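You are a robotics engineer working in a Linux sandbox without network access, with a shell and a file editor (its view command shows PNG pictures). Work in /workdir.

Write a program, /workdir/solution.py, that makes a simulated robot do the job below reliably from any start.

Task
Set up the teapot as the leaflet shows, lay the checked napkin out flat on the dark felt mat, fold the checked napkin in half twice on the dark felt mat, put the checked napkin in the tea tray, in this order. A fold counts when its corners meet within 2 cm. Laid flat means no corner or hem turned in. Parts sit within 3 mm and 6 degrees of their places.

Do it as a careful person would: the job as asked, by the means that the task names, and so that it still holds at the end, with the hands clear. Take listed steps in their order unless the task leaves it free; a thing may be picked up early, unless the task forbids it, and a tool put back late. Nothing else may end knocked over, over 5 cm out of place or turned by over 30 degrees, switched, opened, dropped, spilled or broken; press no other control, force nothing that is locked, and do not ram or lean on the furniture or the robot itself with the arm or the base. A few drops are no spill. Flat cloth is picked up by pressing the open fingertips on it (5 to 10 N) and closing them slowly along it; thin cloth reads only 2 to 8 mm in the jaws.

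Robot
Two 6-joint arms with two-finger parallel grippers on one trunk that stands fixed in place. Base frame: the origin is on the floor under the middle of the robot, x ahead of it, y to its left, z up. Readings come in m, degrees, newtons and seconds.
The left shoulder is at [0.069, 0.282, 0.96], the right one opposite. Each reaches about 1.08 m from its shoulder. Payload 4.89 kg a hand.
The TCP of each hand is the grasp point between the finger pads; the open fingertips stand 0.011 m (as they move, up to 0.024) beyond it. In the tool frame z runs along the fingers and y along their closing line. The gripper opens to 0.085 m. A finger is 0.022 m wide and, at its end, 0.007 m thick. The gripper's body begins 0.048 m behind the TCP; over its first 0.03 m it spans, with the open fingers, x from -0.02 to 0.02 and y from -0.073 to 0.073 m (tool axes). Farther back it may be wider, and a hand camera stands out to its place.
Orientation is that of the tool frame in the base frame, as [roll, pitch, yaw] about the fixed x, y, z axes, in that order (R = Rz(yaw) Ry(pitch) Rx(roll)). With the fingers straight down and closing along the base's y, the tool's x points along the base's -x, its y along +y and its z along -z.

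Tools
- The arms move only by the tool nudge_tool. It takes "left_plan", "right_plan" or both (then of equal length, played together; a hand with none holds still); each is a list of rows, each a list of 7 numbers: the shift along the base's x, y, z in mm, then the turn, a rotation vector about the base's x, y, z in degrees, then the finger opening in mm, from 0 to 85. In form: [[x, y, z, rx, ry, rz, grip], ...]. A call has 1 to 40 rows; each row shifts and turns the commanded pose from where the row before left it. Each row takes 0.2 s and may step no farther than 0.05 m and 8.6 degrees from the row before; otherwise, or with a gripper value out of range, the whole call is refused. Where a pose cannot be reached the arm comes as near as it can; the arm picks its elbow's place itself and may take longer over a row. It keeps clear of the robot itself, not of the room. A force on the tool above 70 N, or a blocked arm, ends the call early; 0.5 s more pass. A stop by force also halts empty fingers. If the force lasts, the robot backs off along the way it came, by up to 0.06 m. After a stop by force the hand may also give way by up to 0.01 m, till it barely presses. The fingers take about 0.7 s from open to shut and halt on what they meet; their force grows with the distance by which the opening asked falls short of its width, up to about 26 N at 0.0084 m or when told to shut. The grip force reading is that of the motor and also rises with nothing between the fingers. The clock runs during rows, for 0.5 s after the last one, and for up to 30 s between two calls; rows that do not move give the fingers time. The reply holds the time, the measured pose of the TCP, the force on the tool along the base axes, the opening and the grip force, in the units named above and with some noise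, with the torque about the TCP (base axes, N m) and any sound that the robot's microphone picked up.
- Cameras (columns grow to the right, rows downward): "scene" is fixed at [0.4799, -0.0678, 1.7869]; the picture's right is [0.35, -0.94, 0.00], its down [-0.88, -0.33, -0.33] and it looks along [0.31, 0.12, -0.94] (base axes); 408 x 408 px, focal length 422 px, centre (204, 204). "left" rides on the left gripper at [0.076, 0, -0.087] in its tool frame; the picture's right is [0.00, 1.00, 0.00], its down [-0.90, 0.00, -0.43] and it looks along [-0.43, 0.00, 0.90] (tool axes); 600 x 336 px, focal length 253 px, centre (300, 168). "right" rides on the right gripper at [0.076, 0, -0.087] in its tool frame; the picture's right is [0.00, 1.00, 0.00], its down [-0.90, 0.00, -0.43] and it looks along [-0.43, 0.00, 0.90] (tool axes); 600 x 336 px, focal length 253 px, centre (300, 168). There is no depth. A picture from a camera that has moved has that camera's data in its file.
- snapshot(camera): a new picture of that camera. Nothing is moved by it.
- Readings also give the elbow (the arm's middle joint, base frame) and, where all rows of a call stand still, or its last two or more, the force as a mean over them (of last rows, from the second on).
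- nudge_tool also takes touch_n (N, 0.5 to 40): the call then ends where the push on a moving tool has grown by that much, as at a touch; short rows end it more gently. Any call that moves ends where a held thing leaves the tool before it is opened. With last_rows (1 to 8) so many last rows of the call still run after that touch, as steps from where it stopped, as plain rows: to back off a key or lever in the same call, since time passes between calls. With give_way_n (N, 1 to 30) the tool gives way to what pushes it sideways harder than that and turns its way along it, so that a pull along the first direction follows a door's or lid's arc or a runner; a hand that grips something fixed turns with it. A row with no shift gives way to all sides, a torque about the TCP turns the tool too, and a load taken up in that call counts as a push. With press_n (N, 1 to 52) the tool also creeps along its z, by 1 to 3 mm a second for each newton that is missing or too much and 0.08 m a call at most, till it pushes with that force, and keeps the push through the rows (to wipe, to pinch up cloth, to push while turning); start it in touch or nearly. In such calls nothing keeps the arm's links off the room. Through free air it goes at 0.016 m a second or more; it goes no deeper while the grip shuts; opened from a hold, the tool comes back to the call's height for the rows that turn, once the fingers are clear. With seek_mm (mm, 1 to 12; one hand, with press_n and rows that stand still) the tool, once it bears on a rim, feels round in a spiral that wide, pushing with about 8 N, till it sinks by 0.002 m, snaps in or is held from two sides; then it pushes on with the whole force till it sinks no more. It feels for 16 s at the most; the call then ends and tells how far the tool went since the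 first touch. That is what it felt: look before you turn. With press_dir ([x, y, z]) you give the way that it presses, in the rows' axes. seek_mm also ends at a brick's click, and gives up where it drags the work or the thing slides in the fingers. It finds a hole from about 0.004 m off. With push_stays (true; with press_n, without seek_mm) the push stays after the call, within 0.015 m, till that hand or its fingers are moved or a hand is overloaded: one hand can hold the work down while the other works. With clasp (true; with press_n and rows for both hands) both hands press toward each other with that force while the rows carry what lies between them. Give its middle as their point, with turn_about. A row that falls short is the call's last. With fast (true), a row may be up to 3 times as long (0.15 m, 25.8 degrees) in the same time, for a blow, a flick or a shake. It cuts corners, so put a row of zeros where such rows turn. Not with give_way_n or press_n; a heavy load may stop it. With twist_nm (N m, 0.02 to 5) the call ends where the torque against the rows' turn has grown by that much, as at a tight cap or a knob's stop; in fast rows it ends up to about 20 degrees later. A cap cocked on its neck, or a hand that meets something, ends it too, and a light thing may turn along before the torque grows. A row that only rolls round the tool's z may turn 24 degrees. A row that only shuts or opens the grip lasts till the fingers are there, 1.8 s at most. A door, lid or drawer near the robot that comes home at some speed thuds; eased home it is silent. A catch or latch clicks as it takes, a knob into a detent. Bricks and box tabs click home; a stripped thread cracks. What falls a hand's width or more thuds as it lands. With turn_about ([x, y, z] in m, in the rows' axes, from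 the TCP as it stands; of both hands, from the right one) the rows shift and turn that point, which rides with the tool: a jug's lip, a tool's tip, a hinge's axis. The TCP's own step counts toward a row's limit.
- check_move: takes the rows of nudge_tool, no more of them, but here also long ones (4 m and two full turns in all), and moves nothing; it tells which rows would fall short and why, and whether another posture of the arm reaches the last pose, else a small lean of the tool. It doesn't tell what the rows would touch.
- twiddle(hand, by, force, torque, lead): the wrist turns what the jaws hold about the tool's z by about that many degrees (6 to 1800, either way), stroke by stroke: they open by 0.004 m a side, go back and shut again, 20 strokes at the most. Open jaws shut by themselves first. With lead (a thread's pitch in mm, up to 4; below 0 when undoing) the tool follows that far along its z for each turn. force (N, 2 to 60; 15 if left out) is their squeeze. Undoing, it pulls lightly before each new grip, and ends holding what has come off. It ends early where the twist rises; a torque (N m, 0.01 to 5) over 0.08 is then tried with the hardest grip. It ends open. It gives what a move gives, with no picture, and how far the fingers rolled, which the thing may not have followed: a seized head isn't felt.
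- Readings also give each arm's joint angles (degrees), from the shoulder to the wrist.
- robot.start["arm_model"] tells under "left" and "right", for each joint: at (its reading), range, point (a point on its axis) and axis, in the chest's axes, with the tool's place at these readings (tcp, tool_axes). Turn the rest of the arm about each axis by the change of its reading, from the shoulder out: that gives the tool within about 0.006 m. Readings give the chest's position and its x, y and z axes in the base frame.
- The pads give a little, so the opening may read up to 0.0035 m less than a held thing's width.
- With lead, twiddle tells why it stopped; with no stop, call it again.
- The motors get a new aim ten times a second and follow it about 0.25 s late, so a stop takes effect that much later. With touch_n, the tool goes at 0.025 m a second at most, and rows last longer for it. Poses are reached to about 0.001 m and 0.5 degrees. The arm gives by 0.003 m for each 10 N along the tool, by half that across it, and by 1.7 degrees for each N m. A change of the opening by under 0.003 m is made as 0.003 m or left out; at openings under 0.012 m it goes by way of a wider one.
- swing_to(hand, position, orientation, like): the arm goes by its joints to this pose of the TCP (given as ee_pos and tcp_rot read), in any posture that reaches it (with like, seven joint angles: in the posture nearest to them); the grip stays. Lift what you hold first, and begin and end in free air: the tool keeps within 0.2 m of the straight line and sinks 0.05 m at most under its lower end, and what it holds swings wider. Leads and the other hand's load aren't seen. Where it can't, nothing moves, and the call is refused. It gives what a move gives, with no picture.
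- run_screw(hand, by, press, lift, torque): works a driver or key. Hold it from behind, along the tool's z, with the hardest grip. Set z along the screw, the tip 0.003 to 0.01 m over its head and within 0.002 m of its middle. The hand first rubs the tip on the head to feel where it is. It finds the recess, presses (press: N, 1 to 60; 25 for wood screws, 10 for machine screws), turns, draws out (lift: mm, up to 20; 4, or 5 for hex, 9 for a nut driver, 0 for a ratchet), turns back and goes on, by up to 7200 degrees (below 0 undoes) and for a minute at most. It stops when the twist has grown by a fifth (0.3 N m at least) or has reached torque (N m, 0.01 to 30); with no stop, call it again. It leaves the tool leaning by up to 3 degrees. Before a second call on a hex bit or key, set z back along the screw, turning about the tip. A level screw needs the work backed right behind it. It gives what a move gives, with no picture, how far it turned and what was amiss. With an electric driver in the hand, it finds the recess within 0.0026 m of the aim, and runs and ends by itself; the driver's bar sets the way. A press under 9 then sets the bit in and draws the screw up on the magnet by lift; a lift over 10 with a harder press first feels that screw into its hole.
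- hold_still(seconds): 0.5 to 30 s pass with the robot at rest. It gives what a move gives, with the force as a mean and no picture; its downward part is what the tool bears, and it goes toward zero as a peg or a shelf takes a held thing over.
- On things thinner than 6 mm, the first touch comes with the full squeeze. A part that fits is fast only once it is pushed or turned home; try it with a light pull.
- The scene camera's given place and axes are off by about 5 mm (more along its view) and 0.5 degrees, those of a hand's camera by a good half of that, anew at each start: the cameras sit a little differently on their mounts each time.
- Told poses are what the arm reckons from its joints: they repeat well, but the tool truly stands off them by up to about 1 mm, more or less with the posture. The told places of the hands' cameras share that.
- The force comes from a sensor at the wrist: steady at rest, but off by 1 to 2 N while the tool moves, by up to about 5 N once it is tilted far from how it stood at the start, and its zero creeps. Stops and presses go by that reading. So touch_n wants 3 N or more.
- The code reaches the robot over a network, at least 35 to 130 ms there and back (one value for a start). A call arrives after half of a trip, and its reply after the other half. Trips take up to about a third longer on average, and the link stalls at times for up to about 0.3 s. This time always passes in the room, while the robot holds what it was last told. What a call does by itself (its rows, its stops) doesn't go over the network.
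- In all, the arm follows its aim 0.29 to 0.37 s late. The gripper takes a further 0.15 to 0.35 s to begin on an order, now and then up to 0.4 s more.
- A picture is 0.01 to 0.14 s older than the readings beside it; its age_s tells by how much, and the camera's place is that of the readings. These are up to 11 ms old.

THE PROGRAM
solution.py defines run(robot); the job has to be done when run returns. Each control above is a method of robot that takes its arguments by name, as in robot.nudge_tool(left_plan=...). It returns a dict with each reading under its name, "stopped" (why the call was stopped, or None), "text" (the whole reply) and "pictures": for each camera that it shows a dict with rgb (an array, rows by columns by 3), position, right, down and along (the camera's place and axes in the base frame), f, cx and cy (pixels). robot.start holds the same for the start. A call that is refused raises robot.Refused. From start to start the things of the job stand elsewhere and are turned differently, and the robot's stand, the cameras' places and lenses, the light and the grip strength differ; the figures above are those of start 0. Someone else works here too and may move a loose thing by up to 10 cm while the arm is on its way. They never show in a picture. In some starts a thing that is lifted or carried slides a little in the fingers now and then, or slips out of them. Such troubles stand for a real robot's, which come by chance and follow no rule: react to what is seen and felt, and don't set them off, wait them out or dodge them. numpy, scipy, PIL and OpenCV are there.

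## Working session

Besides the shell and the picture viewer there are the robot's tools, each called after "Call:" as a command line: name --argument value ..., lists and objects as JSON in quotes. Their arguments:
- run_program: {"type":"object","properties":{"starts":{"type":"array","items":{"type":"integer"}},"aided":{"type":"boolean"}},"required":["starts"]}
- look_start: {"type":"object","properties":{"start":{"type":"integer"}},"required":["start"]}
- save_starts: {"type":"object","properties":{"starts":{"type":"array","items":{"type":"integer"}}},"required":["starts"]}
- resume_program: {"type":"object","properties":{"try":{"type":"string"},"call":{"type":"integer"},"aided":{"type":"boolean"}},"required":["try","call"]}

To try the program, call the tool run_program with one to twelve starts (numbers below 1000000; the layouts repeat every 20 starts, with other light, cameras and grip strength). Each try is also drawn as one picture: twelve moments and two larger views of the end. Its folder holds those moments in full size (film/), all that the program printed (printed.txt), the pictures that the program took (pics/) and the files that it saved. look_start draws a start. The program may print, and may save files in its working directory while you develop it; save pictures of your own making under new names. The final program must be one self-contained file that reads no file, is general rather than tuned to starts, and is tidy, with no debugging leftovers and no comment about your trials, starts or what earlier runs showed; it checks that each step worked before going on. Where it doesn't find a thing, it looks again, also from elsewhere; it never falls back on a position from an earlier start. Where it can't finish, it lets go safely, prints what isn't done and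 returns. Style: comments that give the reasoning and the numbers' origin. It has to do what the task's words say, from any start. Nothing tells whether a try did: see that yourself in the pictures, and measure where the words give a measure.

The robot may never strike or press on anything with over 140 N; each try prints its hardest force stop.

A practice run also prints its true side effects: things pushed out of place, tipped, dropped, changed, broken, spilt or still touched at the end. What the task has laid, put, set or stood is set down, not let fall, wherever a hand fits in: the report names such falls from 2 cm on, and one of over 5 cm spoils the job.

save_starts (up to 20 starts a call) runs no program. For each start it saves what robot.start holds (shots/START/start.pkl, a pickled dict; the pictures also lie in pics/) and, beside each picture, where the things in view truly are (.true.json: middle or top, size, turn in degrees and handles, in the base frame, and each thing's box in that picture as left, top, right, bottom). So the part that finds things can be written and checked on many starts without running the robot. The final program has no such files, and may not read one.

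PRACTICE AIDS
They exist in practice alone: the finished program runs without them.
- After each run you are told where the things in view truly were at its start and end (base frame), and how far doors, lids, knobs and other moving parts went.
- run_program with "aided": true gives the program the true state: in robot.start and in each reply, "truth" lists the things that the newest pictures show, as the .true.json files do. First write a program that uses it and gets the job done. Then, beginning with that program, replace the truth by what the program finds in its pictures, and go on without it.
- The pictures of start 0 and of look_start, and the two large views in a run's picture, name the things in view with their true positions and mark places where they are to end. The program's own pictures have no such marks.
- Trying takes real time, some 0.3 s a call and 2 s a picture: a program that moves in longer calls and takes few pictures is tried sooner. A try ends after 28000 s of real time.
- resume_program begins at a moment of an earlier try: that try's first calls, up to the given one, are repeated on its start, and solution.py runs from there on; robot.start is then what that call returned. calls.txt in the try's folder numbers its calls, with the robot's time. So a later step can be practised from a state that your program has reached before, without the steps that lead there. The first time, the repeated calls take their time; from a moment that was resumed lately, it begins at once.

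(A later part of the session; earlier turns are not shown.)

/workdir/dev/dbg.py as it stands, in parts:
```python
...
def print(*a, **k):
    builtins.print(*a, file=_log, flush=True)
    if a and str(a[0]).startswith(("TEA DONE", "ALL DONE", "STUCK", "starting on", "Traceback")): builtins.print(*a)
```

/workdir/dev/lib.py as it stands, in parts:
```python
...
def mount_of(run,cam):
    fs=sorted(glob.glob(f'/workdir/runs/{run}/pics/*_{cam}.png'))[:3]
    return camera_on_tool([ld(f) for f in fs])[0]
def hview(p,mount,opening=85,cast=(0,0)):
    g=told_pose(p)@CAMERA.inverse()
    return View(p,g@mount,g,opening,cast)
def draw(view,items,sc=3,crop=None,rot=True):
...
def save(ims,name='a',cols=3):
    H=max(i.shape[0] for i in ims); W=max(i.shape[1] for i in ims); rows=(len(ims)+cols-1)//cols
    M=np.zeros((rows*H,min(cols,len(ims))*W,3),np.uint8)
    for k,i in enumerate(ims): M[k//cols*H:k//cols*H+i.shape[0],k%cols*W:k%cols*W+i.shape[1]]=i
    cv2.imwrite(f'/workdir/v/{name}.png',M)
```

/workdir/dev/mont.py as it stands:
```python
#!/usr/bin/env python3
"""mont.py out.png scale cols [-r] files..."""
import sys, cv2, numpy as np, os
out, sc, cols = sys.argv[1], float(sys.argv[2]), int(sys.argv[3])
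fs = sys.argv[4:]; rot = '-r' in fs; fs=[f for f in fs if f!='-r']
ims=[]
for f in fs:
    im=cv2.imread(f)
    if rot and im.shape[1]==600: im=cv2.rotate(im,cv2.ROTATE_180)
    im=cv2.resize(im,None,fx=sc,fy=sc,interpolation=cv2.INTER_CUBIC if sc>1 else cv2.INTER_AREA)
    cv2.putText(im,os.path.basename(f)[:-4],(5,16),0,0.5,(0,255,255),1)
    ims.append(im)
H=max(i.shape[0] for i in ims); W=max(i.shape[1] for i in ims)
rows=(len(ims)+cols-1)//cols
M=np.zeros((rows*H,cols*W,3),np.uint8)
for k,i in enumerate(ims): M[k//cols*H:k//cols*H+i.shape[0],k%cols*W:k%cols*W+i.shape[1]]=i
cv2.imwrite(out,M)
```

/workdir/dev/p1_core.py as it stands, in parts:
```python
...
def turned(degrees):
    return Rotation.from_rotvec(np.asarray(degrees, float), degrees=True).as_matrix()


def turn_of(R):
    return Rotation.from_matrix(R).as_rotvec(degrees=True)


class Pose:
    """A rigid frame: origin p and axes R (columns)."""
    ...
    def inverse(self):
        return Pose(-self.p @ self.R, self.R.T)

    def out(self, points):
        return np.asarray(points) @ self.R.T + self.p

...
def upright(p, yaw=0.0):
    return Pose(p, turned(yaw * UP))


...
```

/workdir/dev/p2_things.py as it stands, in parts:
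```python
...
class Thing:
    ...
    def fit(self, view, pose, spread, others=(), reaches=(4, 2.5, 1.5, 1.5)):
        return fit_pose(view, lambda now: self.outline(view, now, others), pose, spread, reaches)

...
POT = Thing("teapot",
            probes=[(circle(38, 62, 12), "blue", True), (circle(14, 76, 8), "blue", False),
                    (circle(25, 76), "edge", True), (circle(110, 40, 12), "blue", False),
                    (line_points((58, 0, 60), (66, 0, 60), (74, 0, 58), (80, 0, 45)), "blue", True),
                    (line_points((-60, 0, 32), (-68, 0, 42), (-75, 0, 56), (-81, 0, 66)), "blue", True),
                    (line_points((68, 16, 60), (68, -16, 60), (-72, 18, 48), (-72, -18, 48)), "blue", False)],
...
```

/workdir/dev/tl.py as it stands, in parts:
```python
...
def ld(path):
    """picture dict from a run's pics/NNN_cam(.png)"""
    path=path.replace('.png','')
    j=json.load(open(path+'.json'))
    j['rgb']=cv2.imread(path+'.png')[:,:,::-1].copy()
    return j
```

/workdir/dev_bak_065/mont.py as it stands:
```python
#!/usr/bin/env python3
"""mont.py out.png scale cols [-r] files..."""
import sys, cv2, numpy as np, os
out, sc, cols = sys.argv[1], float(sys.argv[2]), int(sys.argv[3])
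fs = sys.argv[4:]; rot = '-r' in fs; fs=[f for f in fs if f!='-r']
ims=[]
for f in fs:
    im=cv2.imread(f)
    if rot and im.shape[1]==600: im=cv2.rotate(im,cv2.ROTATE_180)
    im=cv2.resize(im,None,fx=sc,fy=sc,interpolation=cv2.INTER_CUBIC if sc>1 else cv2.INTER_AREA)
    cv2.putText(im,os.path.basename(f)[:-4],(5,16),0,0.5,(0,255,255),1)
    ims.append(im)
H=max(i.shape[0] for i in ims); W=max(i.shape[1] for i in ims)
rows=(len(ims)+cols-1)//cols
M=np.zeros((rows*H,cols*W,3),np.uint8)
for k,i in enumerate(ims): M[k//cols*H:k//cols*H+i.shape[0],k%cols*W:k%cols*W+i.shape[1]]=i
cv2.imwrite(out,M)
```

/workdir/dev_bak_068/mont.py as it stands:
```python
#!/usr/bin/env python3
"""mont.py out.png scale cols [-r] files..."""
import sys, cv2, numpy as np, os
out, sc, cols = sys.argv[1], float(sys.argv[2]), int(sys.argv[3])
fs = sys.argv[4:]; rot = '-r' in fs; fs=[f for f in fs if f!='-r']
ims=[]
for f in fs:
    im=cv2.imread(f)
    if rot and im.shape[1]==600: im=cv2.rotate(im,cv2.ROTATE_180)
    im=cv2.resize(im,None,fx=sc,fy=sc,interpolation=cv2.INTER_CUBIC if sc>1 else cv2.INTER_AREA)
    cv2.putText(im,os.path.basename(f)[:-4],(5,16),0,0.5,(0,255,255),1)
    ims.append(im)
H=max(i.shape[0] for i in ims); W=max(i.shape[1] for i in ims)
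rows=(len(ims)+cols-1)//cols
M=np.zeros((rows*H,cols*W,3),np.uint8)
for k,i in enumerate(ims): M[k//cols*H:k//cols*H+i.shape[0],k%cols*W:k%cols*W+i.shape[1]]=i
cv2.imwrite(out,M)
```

```bash
cd /workdir/dev; sed -n 291,545p p6_napkin.py
```

```text
        return frame.p

    def gets_at(self, hand, corner):
        return self.pinch_pose(hand, corner.p + 0.034 * corner.inward, heading(corner.inward), 42) is not None

    def farthest(self, hand, near, *held):
        """Looks round `near` for the corner that lies farthest from the held points."""
        sheet = self.look(near, 0.34, hand)
        if not sheet.found:
            raise Setback("the napkin is not where it was laid")
        return sheet.extreme(np.min([np.linalg.norm((sheet.outline - point)[:, :2], axis=1) for point in held], axis=0))

    def take_hem(self, sheet):
        """Gets two neighbouring corners of a crumpled napkin into the hands.

        Drawn out by one corner it makes a kite, whose tail is the opposite corner. Hung from
        both it makes a triangle, whose tip is a neighbour of each.
        """
        left, right = self.hands
        corners = [corner for corner in sheet.corners() if self.gets_at(left, corner)]
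        if not corners:
            self.fetch(sheet)
        self.table.park(right)
        # What sticks out farthest is more often a corner than a fold.
        _, inset = self.take_corner(left, max(corners, key=lambda corner: corner.score + apart(corner.p, sheet.middle) / 0.3))
        self.draw_out()
        head = tips(left)
        tail = self.farthest(right, head - 0.29 * toward(90), head)
        note("kite", apart(tail.p, head), inset, tail.score)
        self.carry({left: [left.pose.moved(-0.02 * toward(90))]})
        tail, other = self.take_corner(right, tail)
        # The tips hang 18 cm down. They touch at a flat angle and trail for as far again; else
        # the lower one stays turned under, and pinching the upper one creases it for good.
        self.hang(0, min(apart(tail.p, head) + 0.02, np.sqrt(2) * NAPKIN - inset - 0.012) - other, 0.02,
                  [(-0.05, 0.23, 10), (0.17, 0.23, 30)], [(0.15, 0.2, 30), (0.04, 0.145, 25), (-0.13, 0.04, 5), (-0.175, 0.012, 0)])
        ends = tips(left), tips(right)
        self.let_go(left)
        tip = self.farthest(left, np.mean(ends, axis=0) + 0.13 * toward(0), *ends)
        self.carry({right: [right.pose.moved(0.015 * unit(at(tip.p - ends[1], 0)))]})
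        self.take_corner(left, tip, ends[1] - tip.p)

    def fetch(self, sheet):
        """Brings the napkin onto the mat from where the left hand cannot get at it."""
        inner = ndimage.distance_transform_edt(sheet.mask)
        point = sheet.points(np.argwhere(inner == inner.max()))[0]
        for hand in self.right, self.left:
            pose = self.pinch_pose(hand, point, heading(point - hand.base), 55)
            if pose:
                self.table.park(*(other for other in self.hands if other is not hand))
                self.table.travel(hand, pose.raised(0.08))
                if self.pinch({hand: pose}, 55):
                    self.carry({hand: [hand.pose.moved((-0.05, 0, 0.25))]})
                raise Setback("the napkin lay out of reach")
        raise Stuck("no hand reaches the napkin")

    def draw_out(self):
        """Hangs the napkin from the left hand and lays it along the table's front, its head to the left."""
        hand = self.left

        def pose(y, height, tilt):
            point = (self.table.front + 0.13, hand.base[1] + y, self.table.level[hand] + height)
            return tips_at(point, 0, -90, tilt)

        start, top = hand.pose, pose(-0.52, 0.4, 28)
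        middle = between(start, pose(-0.3, 0.4, 0), [0.6])[0].raised(0.15)
        middle = reachable(hand, (middle.moved(back * unit(at(hand.base - middle.p, 0))) for back in np.arange(0, 0.2, 0.02)))
        self.carry({hand: [start.raised(0.08), middle, top]})
        self.carry({hand: [pose(-0.5, 0.36, 28), pose(-0.36, 0.27, 20), pose(-0.17, 0.05, 20), pose(-0.08, 0.015, 20)]})

    def hang(self, splay, spacing, aside, *legs):
        """Lifts the napkin with both hands and takes it through the stops of `legs`: x from the
        mat's middle, height, and how far the fingers tilt away from the robot at the least.

        splay: by how much the pinched ridges point toward the robot rather than at each other.
        """
        def pose(hand, x, height, least):
            point = at(self.mat.p + (x, aside + hand.side * spacing / 2, 0), self.table.level[hand] + height)
            return reachable(hand, (tilted(tips_at(point, 0, -hand.side * (90 + splay)), tilt, 0) for tilt in range(least, 70, 5)))

        inward = unit(at(tips(self.right) - tips(self.left), 0)) * 0.008
        self.carry({hand: [hand.pose.moved(hand.side * inward + 0.06 * UP)] for hand in self.hands}, speed=0.08)
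        for leg in legs:
            self.carry({hand: [pose(hand, *stop) for stop in leg] for hand in self.hands})
            snap("hang", "scene")

    def lay(self):
        """Lets the napkin hang down in front of the table and draws it up over the edge, so that
        nothing can get turned under. With the fingers nearly level the pinched ridges point down,
        and it hangs open."""
        self.hang(45, min(apart(tips(self.left), tips(self.right)) + 0.01, 0.21), 0, [(-0.1, 0.2, 30), (-0.17, 0.31, 65), (-0.26, 0.3, 65)],
                  [(-0.26, 0.14, 60), (-0.13, 0.09, 55), (-0.02, 0.055, 45), (0.08, 0.03, 35), (0.12, 0.012, 25)])
        self.let_go(*self.hands, opening=22)

    # -- folding

    def drape(self, middle, yaw):
        """Lifts the ridge that the hands hold, so that the two halves hang against each other, and
        lays them round `middle`, trailing toward `yaw`."""
        ends = [tips(hand) for hand in self.hands]
        bar = upright(np.mean(ends, axis=0), heading(ends[0] - ends[1]) - 90)
        holds = {hand: bar.inverse() @ hand.pose.raised(bar.p[2] - end[2]) for hand, end in zip(self.hands, ends)}

        def pose(hand, place, x, height, least):
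            frame = upright(at(place.p, self.table.level[hand]), place.yaw)
            return reachable(hand, (frame @ Pose((x, 0, height), turned([0, -tilt, 0])) @ holds[hand]
                                    for tilt in range(least, 61, 5)))

        def through(place, *stops):
            self.carry({hand: [pose(hand, place, *stop) for stop in stops] for hand in self.hands}, speed=0.1)

        through(bar, (0, 0.06, 0))
        through(upright((bar.p + middle) / 2, (bar.yaw + yaw) / 2), (0.02, 0.16, 15))
        through(upright(middle, yaw), (0.125, 0.15, 40))
        snap("drape", "scene")
        through(upright(middle, yaw), (0.115, 0.12, 45), (0.005, 0.025, 50), (-0.05, 0.01, 50))
        self.slip_out(*self.hands)

    def slip_out(self, *hands):
        """The lower fingers lie under the fold: they stay down while the jaws open, then slide out."""
        for hand in hands:
            hand.grip = 16
        self.rig.go({hand: [hand.pose.raised(6 * MM)] for hand in hands}, rest=4)
        self.rig.go({hand: [backed(hand.pose, 0.04)] for hand in hands}, speed=0.05)
        self.rig.go({hand: [hand.pose.raised(0.07)] for hand in hands})

    def folded(self, middle, length, width, height):
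        """Looks at the folded napkin. Layers that are off by d widen its outline by d / 2 or more."""
        sheet = self.look(middle, height)
        if not sheet.found or sheet.cut.any():
            sheet = self.survey()
        frame, half = sheet.box()
        note("folded?", half * 2, sheet.share, frame.yaw, frame.p)
        if not np.all(np.abs(2 * half - (width, length) - 4 * MM) < 14 * MM) or sheet.share < 0.93 * length * width / NAPKIN ** 2:
            raise Setback("the corners do not meet")
        return sheet

    def fold_once(self, sheet):
        """Pinches the middles of the side hems. The fold is laid aslant, so that the hands can
        stand side by side along the next one."""
        corners = np.array([corner.p for corner in sheet.square()])
        ends = (corners[:2] + corners[2:]) / 2
        poses = {hand: self.pinch_pose(hand, end + 0.018 * unit(other - end), heading(other - end), 45)
                 for hand, end, other in zip(self.hands, ends, ends[::-1])}
        for hand, pose in poses.items():
            self.table.travel(hand, pose.raised(0.1))
        if not self.pinch(poses, 45):
            raise Setback("a hem could not be pinched up")
        middle = self.mat.p + (-0.02, 0.02 - 0.05 * self.mat.p[1], 0)
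        self.drape(middle, self.slant)
        return self.folded(middle, NAPKIN, NAPKIN / 2, 0.36)

    def on_edge(self, hand, point, yaw, span, lean, inset):
        """The pose that puts the fingertips' lowest edge `inset` inside the napkin's edge near
        `point`, after a look from close by."""
        edge = upright(point, yaw)
        pose = self.on_cloth(hand, edge.out((inset + 11 * MM * np.cos(np.radians(lean)), 0, 0)), span, yaw, lean)
        hand.set_grip(OPEN)
        self.table.travel(hand, reachable(hand, (tilted(backed(pose, 0.06), tilt, 0) for tilt in range(0, 21, 5))))
        close = self.sheet(hand.view(), point, 0.06, hand)
        seen("close", close)
        x, y, _ = edge.into(close.outline).T if close.found else np.zeros((3, 0))
        under = (np.abs(x) < 0.018) & (np.abs(np.abs(y) - span * MM / 2) < 0.006)
        if not under.any():
            raise Setback("the napkin is not where it was")
        note("edge", hand.name, np.percentile(x[under], [0, 50, 100]) / MM)
        return pose.moved(np.median(x[under]) * edge.R[:, 0])

    def fold_twice(self, sheet):
        """Fingertips on top move only the top layer. So that is first drawn back a little; then
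        the left fingertips bear on the lower layer's hem, and the top layer rides along."""
        frame, half = sheet.box()
        across = frame.R[:, 0] * np.sign(frame.R[:, 0] @ toward(self.slant))
        fold, hem = frame.p - half[0] * across, frame.p + half[0] * across
        for back, inset in (10, -1), (6, -2), (5, -3):
            pose = self.pinch_pose(self.right, fold + 0.035 * across, heading(across), 70)
            self.table.park(self.left)
            self.right.set_grip(70)
            self.table.travel(self.right, pose.raised(0.05))
            self.drag({self.right: pose}, {self.right: -back * MM * across}, 3)
            poses = {self.right: self.on_edge(self.right, fold, heading(across), 48, 10, 1 * MM),
                     self.left: self.on_edge(self.left, hem, heading(-across), 48, 13, inset * MM)}
            # A ridge of one layer reads 2.0 mm, one of two layers 2.5 mm or more.
            if self.pinch(poses, 48, press=5) and self.left.opening > 2.3:
                snap("f2", "left", "right")
                # The nearer to the robot's middle line, the better both hands reach.
                middle = self.mat.p - (0, 0.045 + 0.3 * self.mat.p[1], 0)
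                self.drape(middle, 0)
                return self.folded(middle, NAPKIN / 2, NAPKIN / 2, 0.3)
            snap("f2no", "left", "right")
            self.unpinch(self.hands, 48)
        raise Setback("the two layers could not be pinched up together")

    # -- into the tray

    def take_fold(self, sheet, span, tilt, depth):
        """Turns the fold's edge up between the jaws, which so hold all four layers as they lie.

        The near finger runs along the felt until it is `depth` mm past the edge. The far one stays
        6 mm up: if it bore on the fold, that would lie flat and pass under the near one.
        """
        hand = self.right
        frame = upright(sheet.box()[0].p, wrap(sheet.box()[0].yaw, 90))
        x, y, _ = frame.into(sheet.outline).T
        edge = x[np.abs(y - 0.02) < 0.012].min()  # toward the loose corners, where the layers can shift
        inset = span / 2 - 6
        point = at(frame.out((edge + inset * MM, 0.02, 0)), self.table.level[hand] + 5 * MM)
        pose = tips_at(point, span, frame.yaw - 90, 0, tilt)
        self.table.park(self.left)
        hand.set_grip(span)
        self.table.travel(hand, pose.raised(0.05))
        hand.go(pose.raised(4 * MM), speed=0.08, rest=1)
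        self.rig.nudge({hand: [[0] * 6 + [span]] * 6}, press_n=3, press_dir=[0, 0, -1])
        way = (depth - inset) * frame.R[:, 0]
        self.rig.nudge({hand: [[0, 0, 0.3, 0, 0, 0, span], [*0.6 * way, 0, 0, 0, 13], [0] * 6 + [13]]})
        snap("nip", "right")
        self.rig.nudge({hand: [[*0.4 * way + 0.3 * UP, 0, 0, 0, 0], [0] * 7]})
        hand.grip = 0
        return self.shut(hand)

    def stow(self, sheet):
        """Draws the napkin round and over the tray's rim by its fold. The loose corners trail all
        the way, so none gets turned under."""
        hand, tray = self.right, self.table.place[TRAY].p
        for bite in (32, 11, 15), (37, 8, 20), (40, 14, 24), (40, 5, 28):
            if self.take_fold(sheet, *bite):
                break
            hand.go(hand.pose.raised(0.06), speed=0.08)
            sheet = self.folded(sheet.middle, NAPKIN / 2, NAPKIN / 2, 0.3)
        else:
            raise Setback("the folded napkin could not be taken up")
        start = tips(hand)

        def stop(origin, x, y, height, yaw):
            return tips_at(at(origin + (x, y, 0), self.table.ground(tray, hand) + height), 0, yaw - 90, 0, 40)

        self.carry({hand: [stop(start, -0.012, 0, 0.007, 0)]}, speed=0.06)
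        self.carry({hand: [stop(start, -0.035, -0.01, 0.014, 8), stop(start, -0.055, -0.06, 0.02, 35),
                           stop(tray, -0.105, 0.15, 0.04, 75)]}, speed=0.06)
        snap("stow", "right")
        self.carry({hand: [stop(tray, -0.09, 0.03, 0.035, 90), stop(tray, -0.085, -0.025, 0.025, 92),
                           stop(tray, -0.085, -0.052, 0.009, 92)]}, speed=0.06)
        self.slip_out(hand)
        self.folded(tray + (-0.07, 0, 0), NAPKIN / 2, NAPKIN / 2, 0.28)

    def finish(self):
        for _ in range(8):
            try:
                return self.stow(self.fold_twice(self.fold_once(self.flatten())))
            except Setback as setback:
                print("starting on the napkin again:", setback)
                self.put_down()
        raise Stuck("the napkin is not folded and in the tray")
```

```bash
cd /workdir/dev; cat tl.py | head -60; cat ../runs/069_start8/log.txt | tail -32; ls ../runs/069_start8/pics | tail -20
```

```text
import pickle, json, numpy as np
np.set_printoptions(suppress=True,precision=2,linewidth=190)
def start(i): return pickle.load(open(f'/workdir/shots/{i}/start.pkl','rb'))
def truth(i):
    seen={}
    for c in ['scene','left','right']:
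        for t in json.load(open(f'/workdir/shots/{i}/pics/000_{c}.true.json'))['things']:
            seen.setdefault(t['name']+('_top' if 'top' in t else ''),t)
    return seen
class RB:
    def __init__(s,st): s.start=st
import cv2, glob
def ld(path):
    """picture dict from a run's pics/NNN_cam(.png)"""
    path=path.replace('.png','')
    j=json.load(open(path+'.json'))
    j['rgb']=cv2.imread(path+'.png')[:,:,::-1].copy()
    return j
insert tealight gap 0.465 tilt 0.236 slack 0.019
refit tealight [-0.0695 -0.1854 -1.6029] [-0.2614 -0.0622  0.    ] 0.938
sits tealight [ 0.1958 -0.4694 -1.1416] 0 0.269
measure warmer cross [0.7478 0.0646 0.7428] -0.324 0.472 1.0
take warmer cross right -0.324 0 3.9 None
refit warmer cross [0.1632 0.0728 0.0756] [ 0.3578 -0.0654 -0.5154] 1.0
refit warmer cross [ 0.3245 -0.1798  0.1514] [ 0.0328  0.6039 -0.0496] 0.926
follow warmer [0.1563 0.1651 0.    ] 0.13 0.897
insert warmer cross gap 0.119 tilt 0.337 slack 0.033
refit warmer cross [-0.6073 -0.0678 -0.4538] [-0.2037  0.5032  0.3095] 0.979
sits warmer cross [-0.3058 -0.4536 -0.4268] 0.262 0.543
measure teapot [0.9285 0.0774 0.7438] -20.1 1.361 0.864
measure teapot [0.9284 0.0773 0.7435] 157.997 1.388 0.903
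measure teapot [0.9285 0.0774 0.7435] 158.069 1.39 0.896
take teapot left -36.536 5 6.3 None
refit teapot [ 0.2184 -1.0221  0.5843] [-0.2621 -1.1822 -2.4304] 0.889
measure teapot [ 0.8289 -0.0126  0.744 ] -159.534 0.635 0.881
take teapot right 27.942 0 6.9 None
refit teapot [-0.4259  0.5815  0.0498] [-0.4378 -0.2264  0.1377] 0.728
refit teapot [-0.2677 14.1768 -5.4476] [ 9.4002  0.5456 -2.519 ] 0.607
follow warmer [0.3579 0.0016 0.    ] 0.0 0.708
insert teapot gap 3.853 tilt 0.205 slack 0.017
refit teapot [ 0.4846 -0.8214 -0.603 ] [ 1.5097 -1.9373  2.218 ] 0.288
measure teapot None 0.55
measure teapot None 0.55
measure teapot None 0.55
measure teapot None 0.55
measure teapot None 0.55
measure teapot None 0.55
measure teapot None 0.55
measure teapot None 0.55
STUCK Stuck('the teapot is not to be found')
157_right.json
157_right.png
159_scene.json
159_scene.png
161_right.json
161_right.png
163_right.json
163_right.png
167_right.json
167_right.png
169_right.json
169_right.png
173_left.json
173_left.png
175_left.json
175_left.png
178_left.json
178_left.png
181_left.json
181_left.png
```

```bash
cd /workdir/dev; grep -n -i "teapot " ../runs/069_start0/log.txt | head -40; for s in 3 5 7 10 11 14 16 17 18 19; do echo == $s; grep -E "^(refit teapot [^l]|take teapot [^l]|insert teapot [^l]|sits teapot [^l]|follow teapot)" ../runs/069_start$s/log.txt; done
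```

```text
29:measure teapot [0.9516 0.1295 0.7418] 16.872 1.051 0.675
30:take teapot left -18.107 5 6.8 None
31:refit teapot [0.6697 0.3908 0.2638] [-1.0238 -0.701   1.4943] 0.694
32:measure teapot [0.708  0.1315 0.7442] -159.318 0.087 0.95
33:measure teapot [0.708  0.1304 0.7445] 16.992 1.292 0.851
34:measure teapot [0.7078 0.1322 0.7444] -158.696 1.789 0.828
35:measure teapot [0.7082 0.1304 0.7445] 17.101 1.22 0.824
36:measure teapot [0.7077 0.1322 0.7445] -158.669 1.842 0.832
37:measure teapot [0.7079 0.1309 0.7441] -159.254 0.199 0.907
38:take teapot right 10.445 5 6.8 None
39:refit teapot [-0.4492  0.2946  1.0554] [-0.8649 -0.7604  1.0605] 0.729
40:refit teapot [ 0.8156  3.3947 -0.5492] [ 4.0719 -0.1004 -2.0663] 0.746
42:insert teapot gap 1.808 tilt 0.282 slack 0.004
43:refit teapot [-1.4407 -0.136  -1.4379] [-0.193  -0.1252  0.1589] 0.656
44:sits teapot [-1.3352  0.3177  0.2878] 0.218 0.23
49:follow teapot [-0.3629 -0.2281  0.    ] 0.0 0.509
53:measure teapot lid [0.7836 0.055  0.7436] 0.0 0.296 0.933
54:take teapot lid right 33.18 10 17.7 None
55:refit teapot lid [-0.1325 -0.0497  0.0262] [-0.1235  0.234  -0.    ] 0.912
56:refit teapot lid [ 2.3375  0.4524 -0.997 ] [ 1.7254 -8.1652  0.0025] 0.895
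57:follow teapot [-5.6112  0.1634  0.    ] 0.0 0.425
58:insert teapot lid gap -0.797 tilt 4.089 slack 0.007
59:refit teapot lid [-0.1922 -0.2209  0.8292] [ 0.0422 -0.1223 -0.    ] 0.867
60:sits teapot lid [-0.1518 -0.3509  0.0344] 0 0.129
== 3
take teapot right 24.78 15 6.7 None
refit teapot [-1.0272  0.6604  2.111 ] [2.1311 0.2177 1.6543] 0.881
refit teapot [ 0.0319  0.0103 -0.119 ] [-0.3016 -0.1315 -0.2404] 0.824
insert teapot gap 1.719 tilt 0.336 slack 0.029
refit teapot [-0.1957 -0.7211 -0.0217] [-0.2807 -0.0413  0.353 ] 0.791
sits teapot [-0.0916 -0.8479  1.6345] 0.351 0.284
follow teapot [ 0.046  -0.0158  0.    ] 0.0 0.863
follow teapot [-0.318  -0.3987  0.    ] 0.0 0.854
== 5
take teapot right 27.129 15 22.7 stopped in row 1 (right hand): the force on the tool changed by as much as was asked; the commanded pose now lies on the row's line, as far along as the tool got
take teapot right 29.795 5 6.4 None
refit teapot [ 0.0449  0.1782 -0.4769] [-0.7394 -0.6698 -0.9965] 0.883
refit teapot [-0.4931  0.1107 -0.5775] [ 0.0133  0.4476 -0.1231] 0.913
insert teapot gap 0.032 tilt 0.232 slack 0.027
refit teapot [-0.3012 -0.1387  0.284 ] [-0.2158  0.3632  0.2849] 0.907
sits teapot [-0.7981 -0.5195  0.2851] 0.021 0.422
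follow teapot [0.0482 0.1877 0.    ] 0.0 0.87
follow teapot [-0.6746 -0.0858  0.    ] 0.0 0.824
== 7
take teapot right 28.76 10 6.9 None
refit teapot [-0.6303 -0.1044  0.7604] [-0.758  -0.5091  1.249 ] 0.714
take teapot right 29.881 0 6.4 None
refit teapot [0.2054 0.034  0.5625] [-0.6994 -0.2706  1.8209] 0.895
refit teapot [-0.3008  0.131  -0.4317] [-0.1314  0.2506  0.0856] 0.784
insert teapot gap -0.084 tilt 0.268 slack 0.017
refit teapot [-0.0669  0.4015  0.0003] [ 0.0348  0.1287 -0.2736] 0.847
sits teapot [-0.3983 -0.0492 -0.1769] 0.148 0.133
follow teapot [-0.5645 -0.2623  0.    ] -0.0 0.866
follow teapot [-0.6458 -0.5188  0.    ] -0.0 0.862
== 10
take teapot right -4.034 10 6.5 None
refit teapot [-0.7001 -0.6791 -0.3279] [-0.3368 -0.0505  0.0415] 0.829
refit teapot [-0.2563  0.1403 -0.2724] [ 0.609   0.1503 -0.0996] 0.805
insert teapot gap 0.153 tilt 0.203 slack 0.047
refit teapot [-0.6283  0.1372 -0.1677] [-0.2365  0.4631  0.0078] 0.845
sits teapot [-0.3505 -0.2032 -0.021 ] 0.037 0.52
follow teapot [0.6925 0.4823 0.    ] 0.0 0.861
follow teapot [-1.2574 -0.2716  0.    ] 0.0 0.766
== 11
take teapot right 26.84 10 6.9 None
refit teapot [-1.1076 -0.8736  0.8149] [-0.9314 -0.0758 -2.3489] 0.885
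refit teapot [-0.2097 -0.1297 -0.1412] [-0.0964  0.2251 -0.3401] 0.866
insert teapot gap 0.657 tilt 0.24 slack 0.051
refit teapot [-0.2732 -0.4445  0.0185] [-0.2561  0.4191  0.0379] 0.899
sits teapot [-0.5855 -0.4963  0.7352] 0.209 0.491
follow teapot [0.8141 0.2281 0.    ] -0.0 0.819
follow teapot [-1.241  0.049  0.   ] -0.0 0.867
== 14
take teapot right 21.861 15 6.8 None
refit teapot [-0.9755 -0.3954  1.242 ] [1.0726 0.1377 1.4105] 0.826
refit teapot [-0.2544 -0.1018 -0.3173] [-0.3019  0.1772  0.0396] 0.786
insert teapot gap 0.761 tilt 0.282 slack 0.044
refit teapot [ 0.1046 -0.4902  0.5882] [-0.2065 -0.0468 -0.3539] 0.813
sits teapot [ 0.6331 -0.747   1.361 ] 0.576 0.212
follow teapot [-0.7521  0.2658  0.    ] 0.0 0.739
follow teapot [-0.7523 -0.1552  0.    ] 0.0 0.829
== 16
refit teapot [-0.5563  0.6644  0.1948] [-0.9625  0.1019 -0.5017] 0.925
take teapot right 29.998 0 6.3 None
refit teapot [ 0.3289 -0.0487  0.8211] [ 0.0201 -1.2595  1.638 ] 0.731
refit teapot [-0.5137 -0.1235 -0.3314] [-0.1295  0.2186  0.2004] 0.692
insert teapot gap 0.987 tilt 0.13 slack 0.019
refit teapot [ 0.1857 -0.5836  0.6543] [-0.6249 -0.7149 -1.3277] 0.701
sits teapot [-0.0174 -0.541   1.6626] 1.528 0.95
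follow teapot [-1.066   1.1043  0.    ] 0.0 0.694
follow teapot [-0.6895 -0.4817  0.    ] 0.0 0.691
== 17
refit teapot [ 0.5078 -0.1271 -0.0141] [ 0.3869 -0.9518 -1.7257] 0.888
take teapot right 29.761 0 6.4 None
refit teapot [-0.0641  0.2202  0.1315] [1.1166 0.6575 0.0384] 0.935
refit teapot [-0.4171 -0.2248  0.0999] [-0.9973  0.4094  0.1248] 0.818
insert teapot gap 1.768 tilt 0.121 slack 0.015
refit teapot [-0.0874 -0.7088  0.0268] [-0.9899 -0.5448  0.7053] 0.759
sits teapot [-0.0183 -0.604   1.802 ] 0.909 1.13
follow teapot [-1.1444  0.0618  0.    ] 0.0 0.776
follow teapot [-0.0644 -0.3142  0.    ] 0.0 0.737
== 18
take teapot right 29.317 15 6.8 None
refit teapot [-0.5922 -0.8439  0.7547] [-0.969  -0.5022 -1.0957] 0.865
refit teapot [-0.1151 -0.0369  0.0321] [-0.0004  0.0648 -0.0963] 0.863
insert teapot gap 0.245 tilt 0.155 slack 0.068
refit teapot [-0.4756  0.0637 -0.1659] [-0.4008  0.2777  0.2206] 0.914
sits teapot [-0.1999 -0.3122  0.0686] 0.059 0.488
follow teapot [0.2421 0.4374 0.    ] -0.0 0.858
follow teapot [-0.3937  0.2839  0.    ] -0.0 0.912
== 19
refit teapot [-2.13   -1.5052  1.7999] [-2.4776  0.7538 -3.0824] 0.946
take teapot right 29.834 0 6.5 None
refit teapot [0.3127 0.2526 1.5716] [ 0.6411  0.3972 -1.4233] 0.925
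take teapot right 28.42 5 6.8 None
refit teapot [-0.7714 -0.4099  1.1386] [-0.5581 -0.5379  0.1592] 0.826
refit teapot [-1.2245 -2.414  -0.1693] [-2.0057  0.5901 -0.2946] 0.854
insert teapot gap 1.031 tilt 0.298 slack 0.018
refit teapot [-0.0656 -0.7167  0.0821] [-0.8931 -0.2889 -0.4973] 0.869
sits teapot [ 0.1891 -0.666   1.0243] 0.397 0.939
follow teapot [-0.1752  0.6249  0.    ] 0.0 0.784
follow teapot [-0.433   0.2752  0.    ] 0.0 0.889
```

```bash
cd /workdir/dev; grep -n "" ../runs/069_start0/calls.txt | sed -n 120,260p | grep -i snap | head -40; ls ../runs/069_start0/pics/*.png | sed -n 25,60p | xargs -n1 basename | tr '\n' ' '; echo; ls ../runs/069_start8/pics/*.png | xargs -n1 basename | tr '\n' ' '
```

```text
120:120 219.7 s snapshot
123:123 223.8 s snapshot
126:126 227.9 s snapshot
131:131 233.9 s snapshot
135:135 249.8 s snapshot
144:144 261.1 s snapshot
146:146 265.4 s snapshot
149:149 272.3 s snapshot
157:157 282.6 s snapshot
160:160 294.1 s snapshot
169:169 311.5 s snapshot
171:171 315.5 s snapshot
174:174 322.3 s snapshot
182:182 332.7 s snapshot
185:185 344.4 s snapshot
192:192 356.8 s snapshot
194:194 360.6 s snapshot
197:197 364.6 s snapshot
200:200 369.4 s snapshot
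212:212 402.1 s snapshot
216:216 408.5 s snapshot
226:226 428.9 s snapshot
228:228 433.4 s snapshot
233:233 442.0 s snapshot
237:237 450.2 s snapshot
247:247 469.4 s snapshot
249:249 475.4 s snapshot
255:255 489.9 s snapshot
107_right.png 109_scene.png 112_left.png 121_left.png 129_scene.png 132_right.png 135_right.png 139_right.png 142_right.png 145_right.png 149_right.png 154_right.png 159_right.png 169_right.png 171_scene.png 174_right.png 183_right.png 186_right.png 196_right.png 199_scene.png 202_right.png 211_right.png 214_right.png 222_right.png 224_scene.png 227_left.png 230_left.png 244_right.png 248_right.png 259_scene.png 261_scene.png 266_left.png 270_left.png 281_scene.png 283_scene.png 289_left.png 
000_left.png 000_right.png 000_scene.png 002_scene.png 004_left.png 007_left.png 011_right.png 013_right.png 016_scene.png 019_right.png 021_scene.png 025_right.png 032_right.png 036_right.png 046_right.png 049_scene.png 053_right.png 060_right.png 063_right.png 074_right.png 077_scene.png 081_right.png 090_right.png 094_right.png 105_right.png 107_scene.png 110_left.png 114_left.png 117_left.png 122_left.png 131_scene.png 134_right.png 143_right.png 147_right.png 157_right.png 159_scene.png 161_right.png 163_right.png 167_right.png 169_right.png 173_left.png 175_left.png 178_left.png 181_left.png 
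```

```bash
cd /workdir/dev; python mont.py a 1 3 ../runs/069_start8/pics/{134,143,147,157}_right.png ../runs/069_start0/pics/{132,135,154,159,169}_right.png
```

```text
Traceback (most recent call last):
  File "/workdir/dev/mont.py", line 17, in <module>
    cv2.imwrite(out,M)
    ~~~~~~~~~~~^^^^^^^
cv2.error: OpenCV(4.12.0) /io/opencv/modules/imgcodecs/src/loadsave.cpp:1051: error: (-2:Unspecified error) could not find a writer for the specified extension in function 'imwrite_'
```

View /workdir/v/a.png

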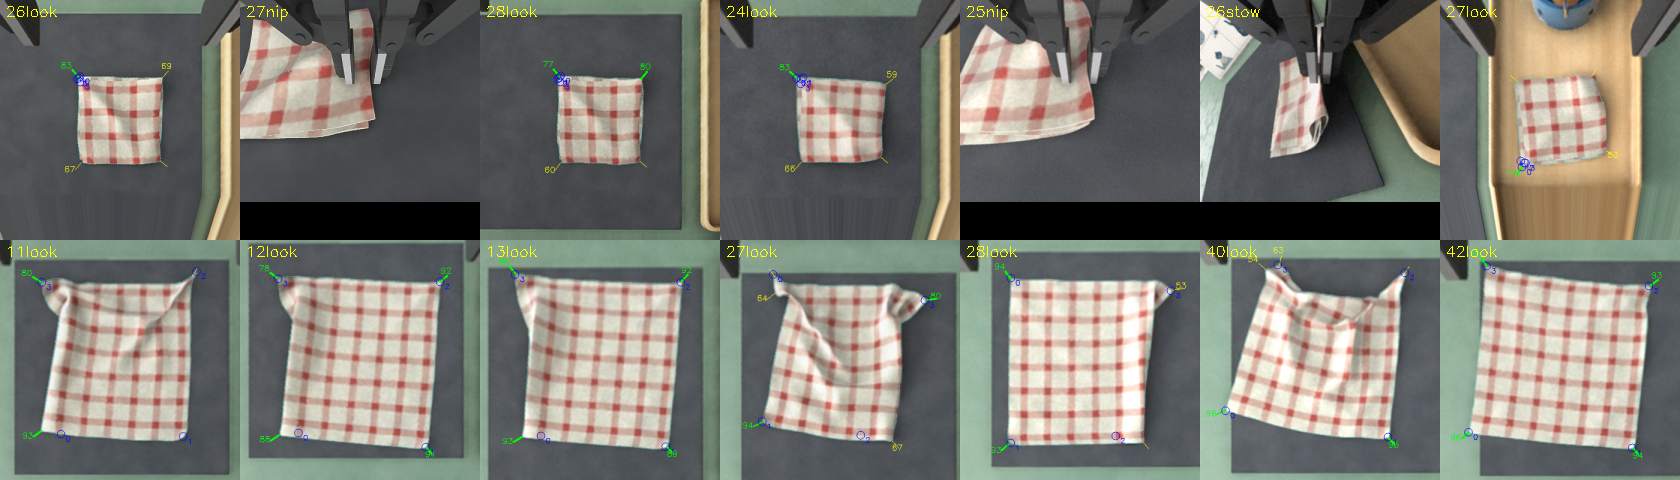

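```bash
cd /workdir/dev; python mont.py /workdir/v/a.png 1 3 ../runs/069_start8/pics/{134,143,147,157}_right.png ../runs/069_start0/pics/{132,135,154,159,169}_right.png && echo ok
```

```text
ok
```

View /workdir/v/a.png

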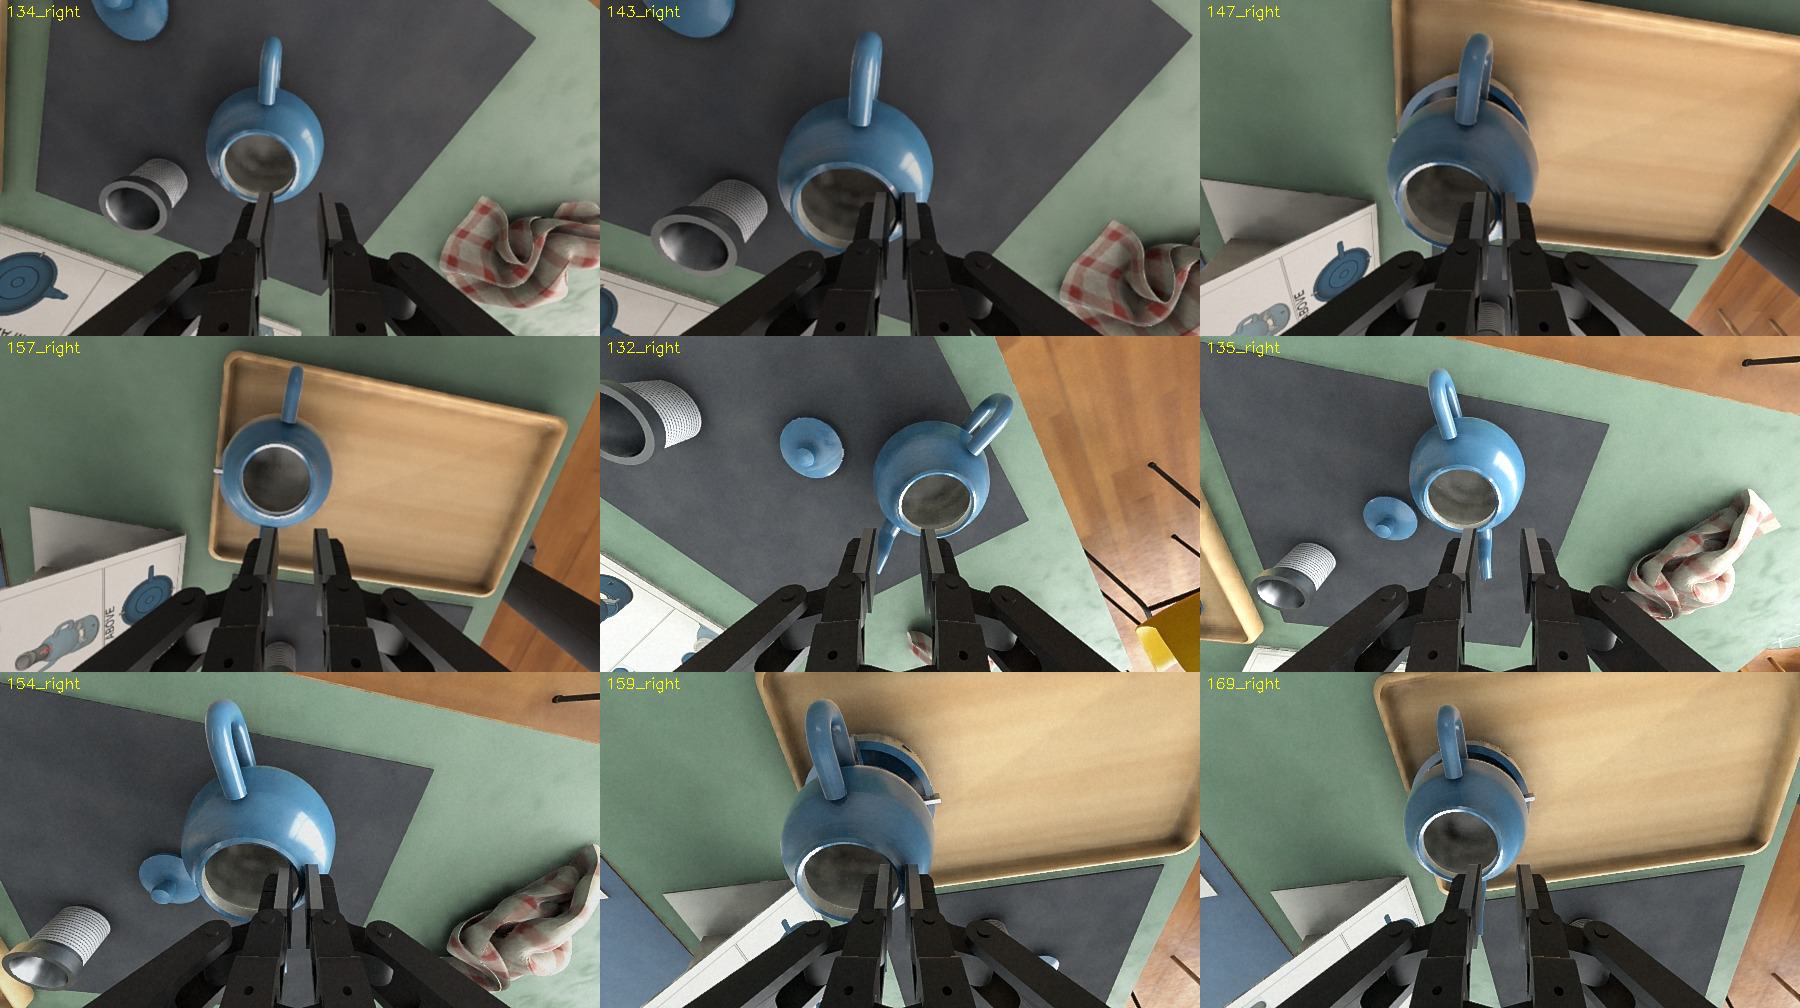

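```bash
cd /workdir/dev; cat > t20.py <<'EOF'
from lib import *
import sys
def fits(run, n0, ns, yaw_guess):
    m = mount_of(run, 'right')
    v0 = hview(ld(f'/workdir/runs/{run}/pics/{n0}_right'), m, 6.8)
    ims=[]
    # seed: pot pose from picture n0
    return v0, m
run='069_start8'; m=mount_of(run,'right')
v=hview(ld(f'/workdir/runs/{run}/pics/143_right'),m,6.9)
p0=upright((0.8289,-0.0126,0.754),-159.5)
p,s=POT.fit(v,p0,(2,2,2,3,3,3)); print(p.p,p.yaw,p.tilt,s)
held=v.gripper.inverse()@p
ims=[draw(v,[(POT,p)],crop=700)]
v=hview(ld(f'/workdir/runs/{run}/pics/147_right'),m,6.9)
res=[]
for sx in (-12,-8,-4,0,4,8,12):
  for sy in (-5,0,5):
    seed=v.gripper@Pose((0,0,0.02))@Pose((0,0,0),turned((sx,sy,0)))@Pose((0,0,-0.02))@held
    q,s=POT.fit(v,seed,(2,2,2,3,3,3)); h=v.gripper.inverse()@q
    res.append((s,sx,sy,q)); print(sx,sy,round(s,3),(h.p-held.p)*1000,turn_of(h.R@held.R.T), 'rim',(h.out((0,0,.076))-held.out((0,0,.076)))*1000)
res.sort(key=lambda r:-r[0])
ims.append(draw(v,[(POT,v.gripper@held)],crop=700))
ims.append(draw(v,[(POT,res[0][3])],crop=700))
save(ims)
EOF
python t20.py
```

```text
[ 0.83 -0.01  0.75] -159.61700399890762 2.216527642463575 0.6216216216216216
-12 -5 0.441 [-5.96 15.69  1.76] [-12.02  -4.53   1.97] rim [0.34 0.07 4.27]
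-12 0 0.351 [ 0.18 14.66  2.2 ] [-11.02  -0.16   2.16] rim [0.78 0.21 4.14]
-12 5 0.28 [ 7.1  15.98  3.93] [-11.99   4.74  -1.26] rim [0.66 0.35 6.41]
-8 -5 0.564 [-4.36  8.    2.28] [-6.27 -3.64  2.2 ] rim [ 0.7  -0.16  3.21]
-8 0 0.574 [0.11 8.7  4.97] [-7.65  0.67  1.2 ] rim [-0.61 -1.38  6.03]
-8 5 0.313 [6.77 9.96 2.2 ] [-7.32  4.35 -0.41] rim [0.98 0.33 3.39]
-4 -5 0.458 [-5.46  7.35  2.12] [-5.49 -4.73 -0.21] rim [0.75 0.1  3.01]
-4 0 0.523 [-0.5   5.93  2.29] [-3.93 -1.37 -0.72] rim [1.24 0.72 2.69]
-4 5 0.362 [4.42 6.31 1.71] [-5.65  4.51 -0.35] rim [-1.57 -1.14  2.58]
0 -5 0.302 [-4.7   0.19 -0.77] [ 0.61 -5.08  0.68] rim [ 2.05  1.04 -0.48]
0 0 0.273 [ 0.48 -0.16  0.96] [ 0.79 -0.76 -1.35] rim [1.44 0.87 0.94]
0 5 0.227 [ 6.46 -0.11  1.18] [ 0.71  4.05 -1.32] rim [1.04 0.89 1.33]
4 -5 0.311 [-6.17 -4.73 -2.59] [ 5.08 -5.88 -1.15] rim [ 1.62  1.91 -2.12]
4 0 0.222 [ 0.63 -5.59 -1.67] [ 4.17 -0.43  0.65] rim [ 1.2  -0.05 -1.67]
4 5 0.254 [ 6.38 -5.34 -2.87] [ 4.68  4.34 -0.03] rim [ 0.62  0.87 -2.65]
8 -5 0.273 [-5.88 -8.44 -3.03] [ 7.14 -5.64 -1.62] rim [ 1.63  0.9  -2.41]
8 0 0.215 [ 0.04 -9.74 -3.24] [ 7.2   1.14 -0.07] rim [-1.48 -0.21 -2.99]
8 5 0.168 [ 6.52 -9.66 -3.93] [ 7.03  5.43 -0.35] rim [-0.66 -0.33 -3.39]
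12 -5 0.197 [ -5.14 -14.62  -5.99] [10.98 -4.52 -0.4 ] rim [ 0.86 -0.14 -4.89]
12 0 0.243 [  0.72 -12.9   -5.81] [10.77  0.   -1.34] rim [ 0.82  1.34 -5.  ]
12 5 0.188 [  5.96 -14.13  -7.26] [10.53  4.56  0.61] rim [-0.11 -0.25 -6.28]
```

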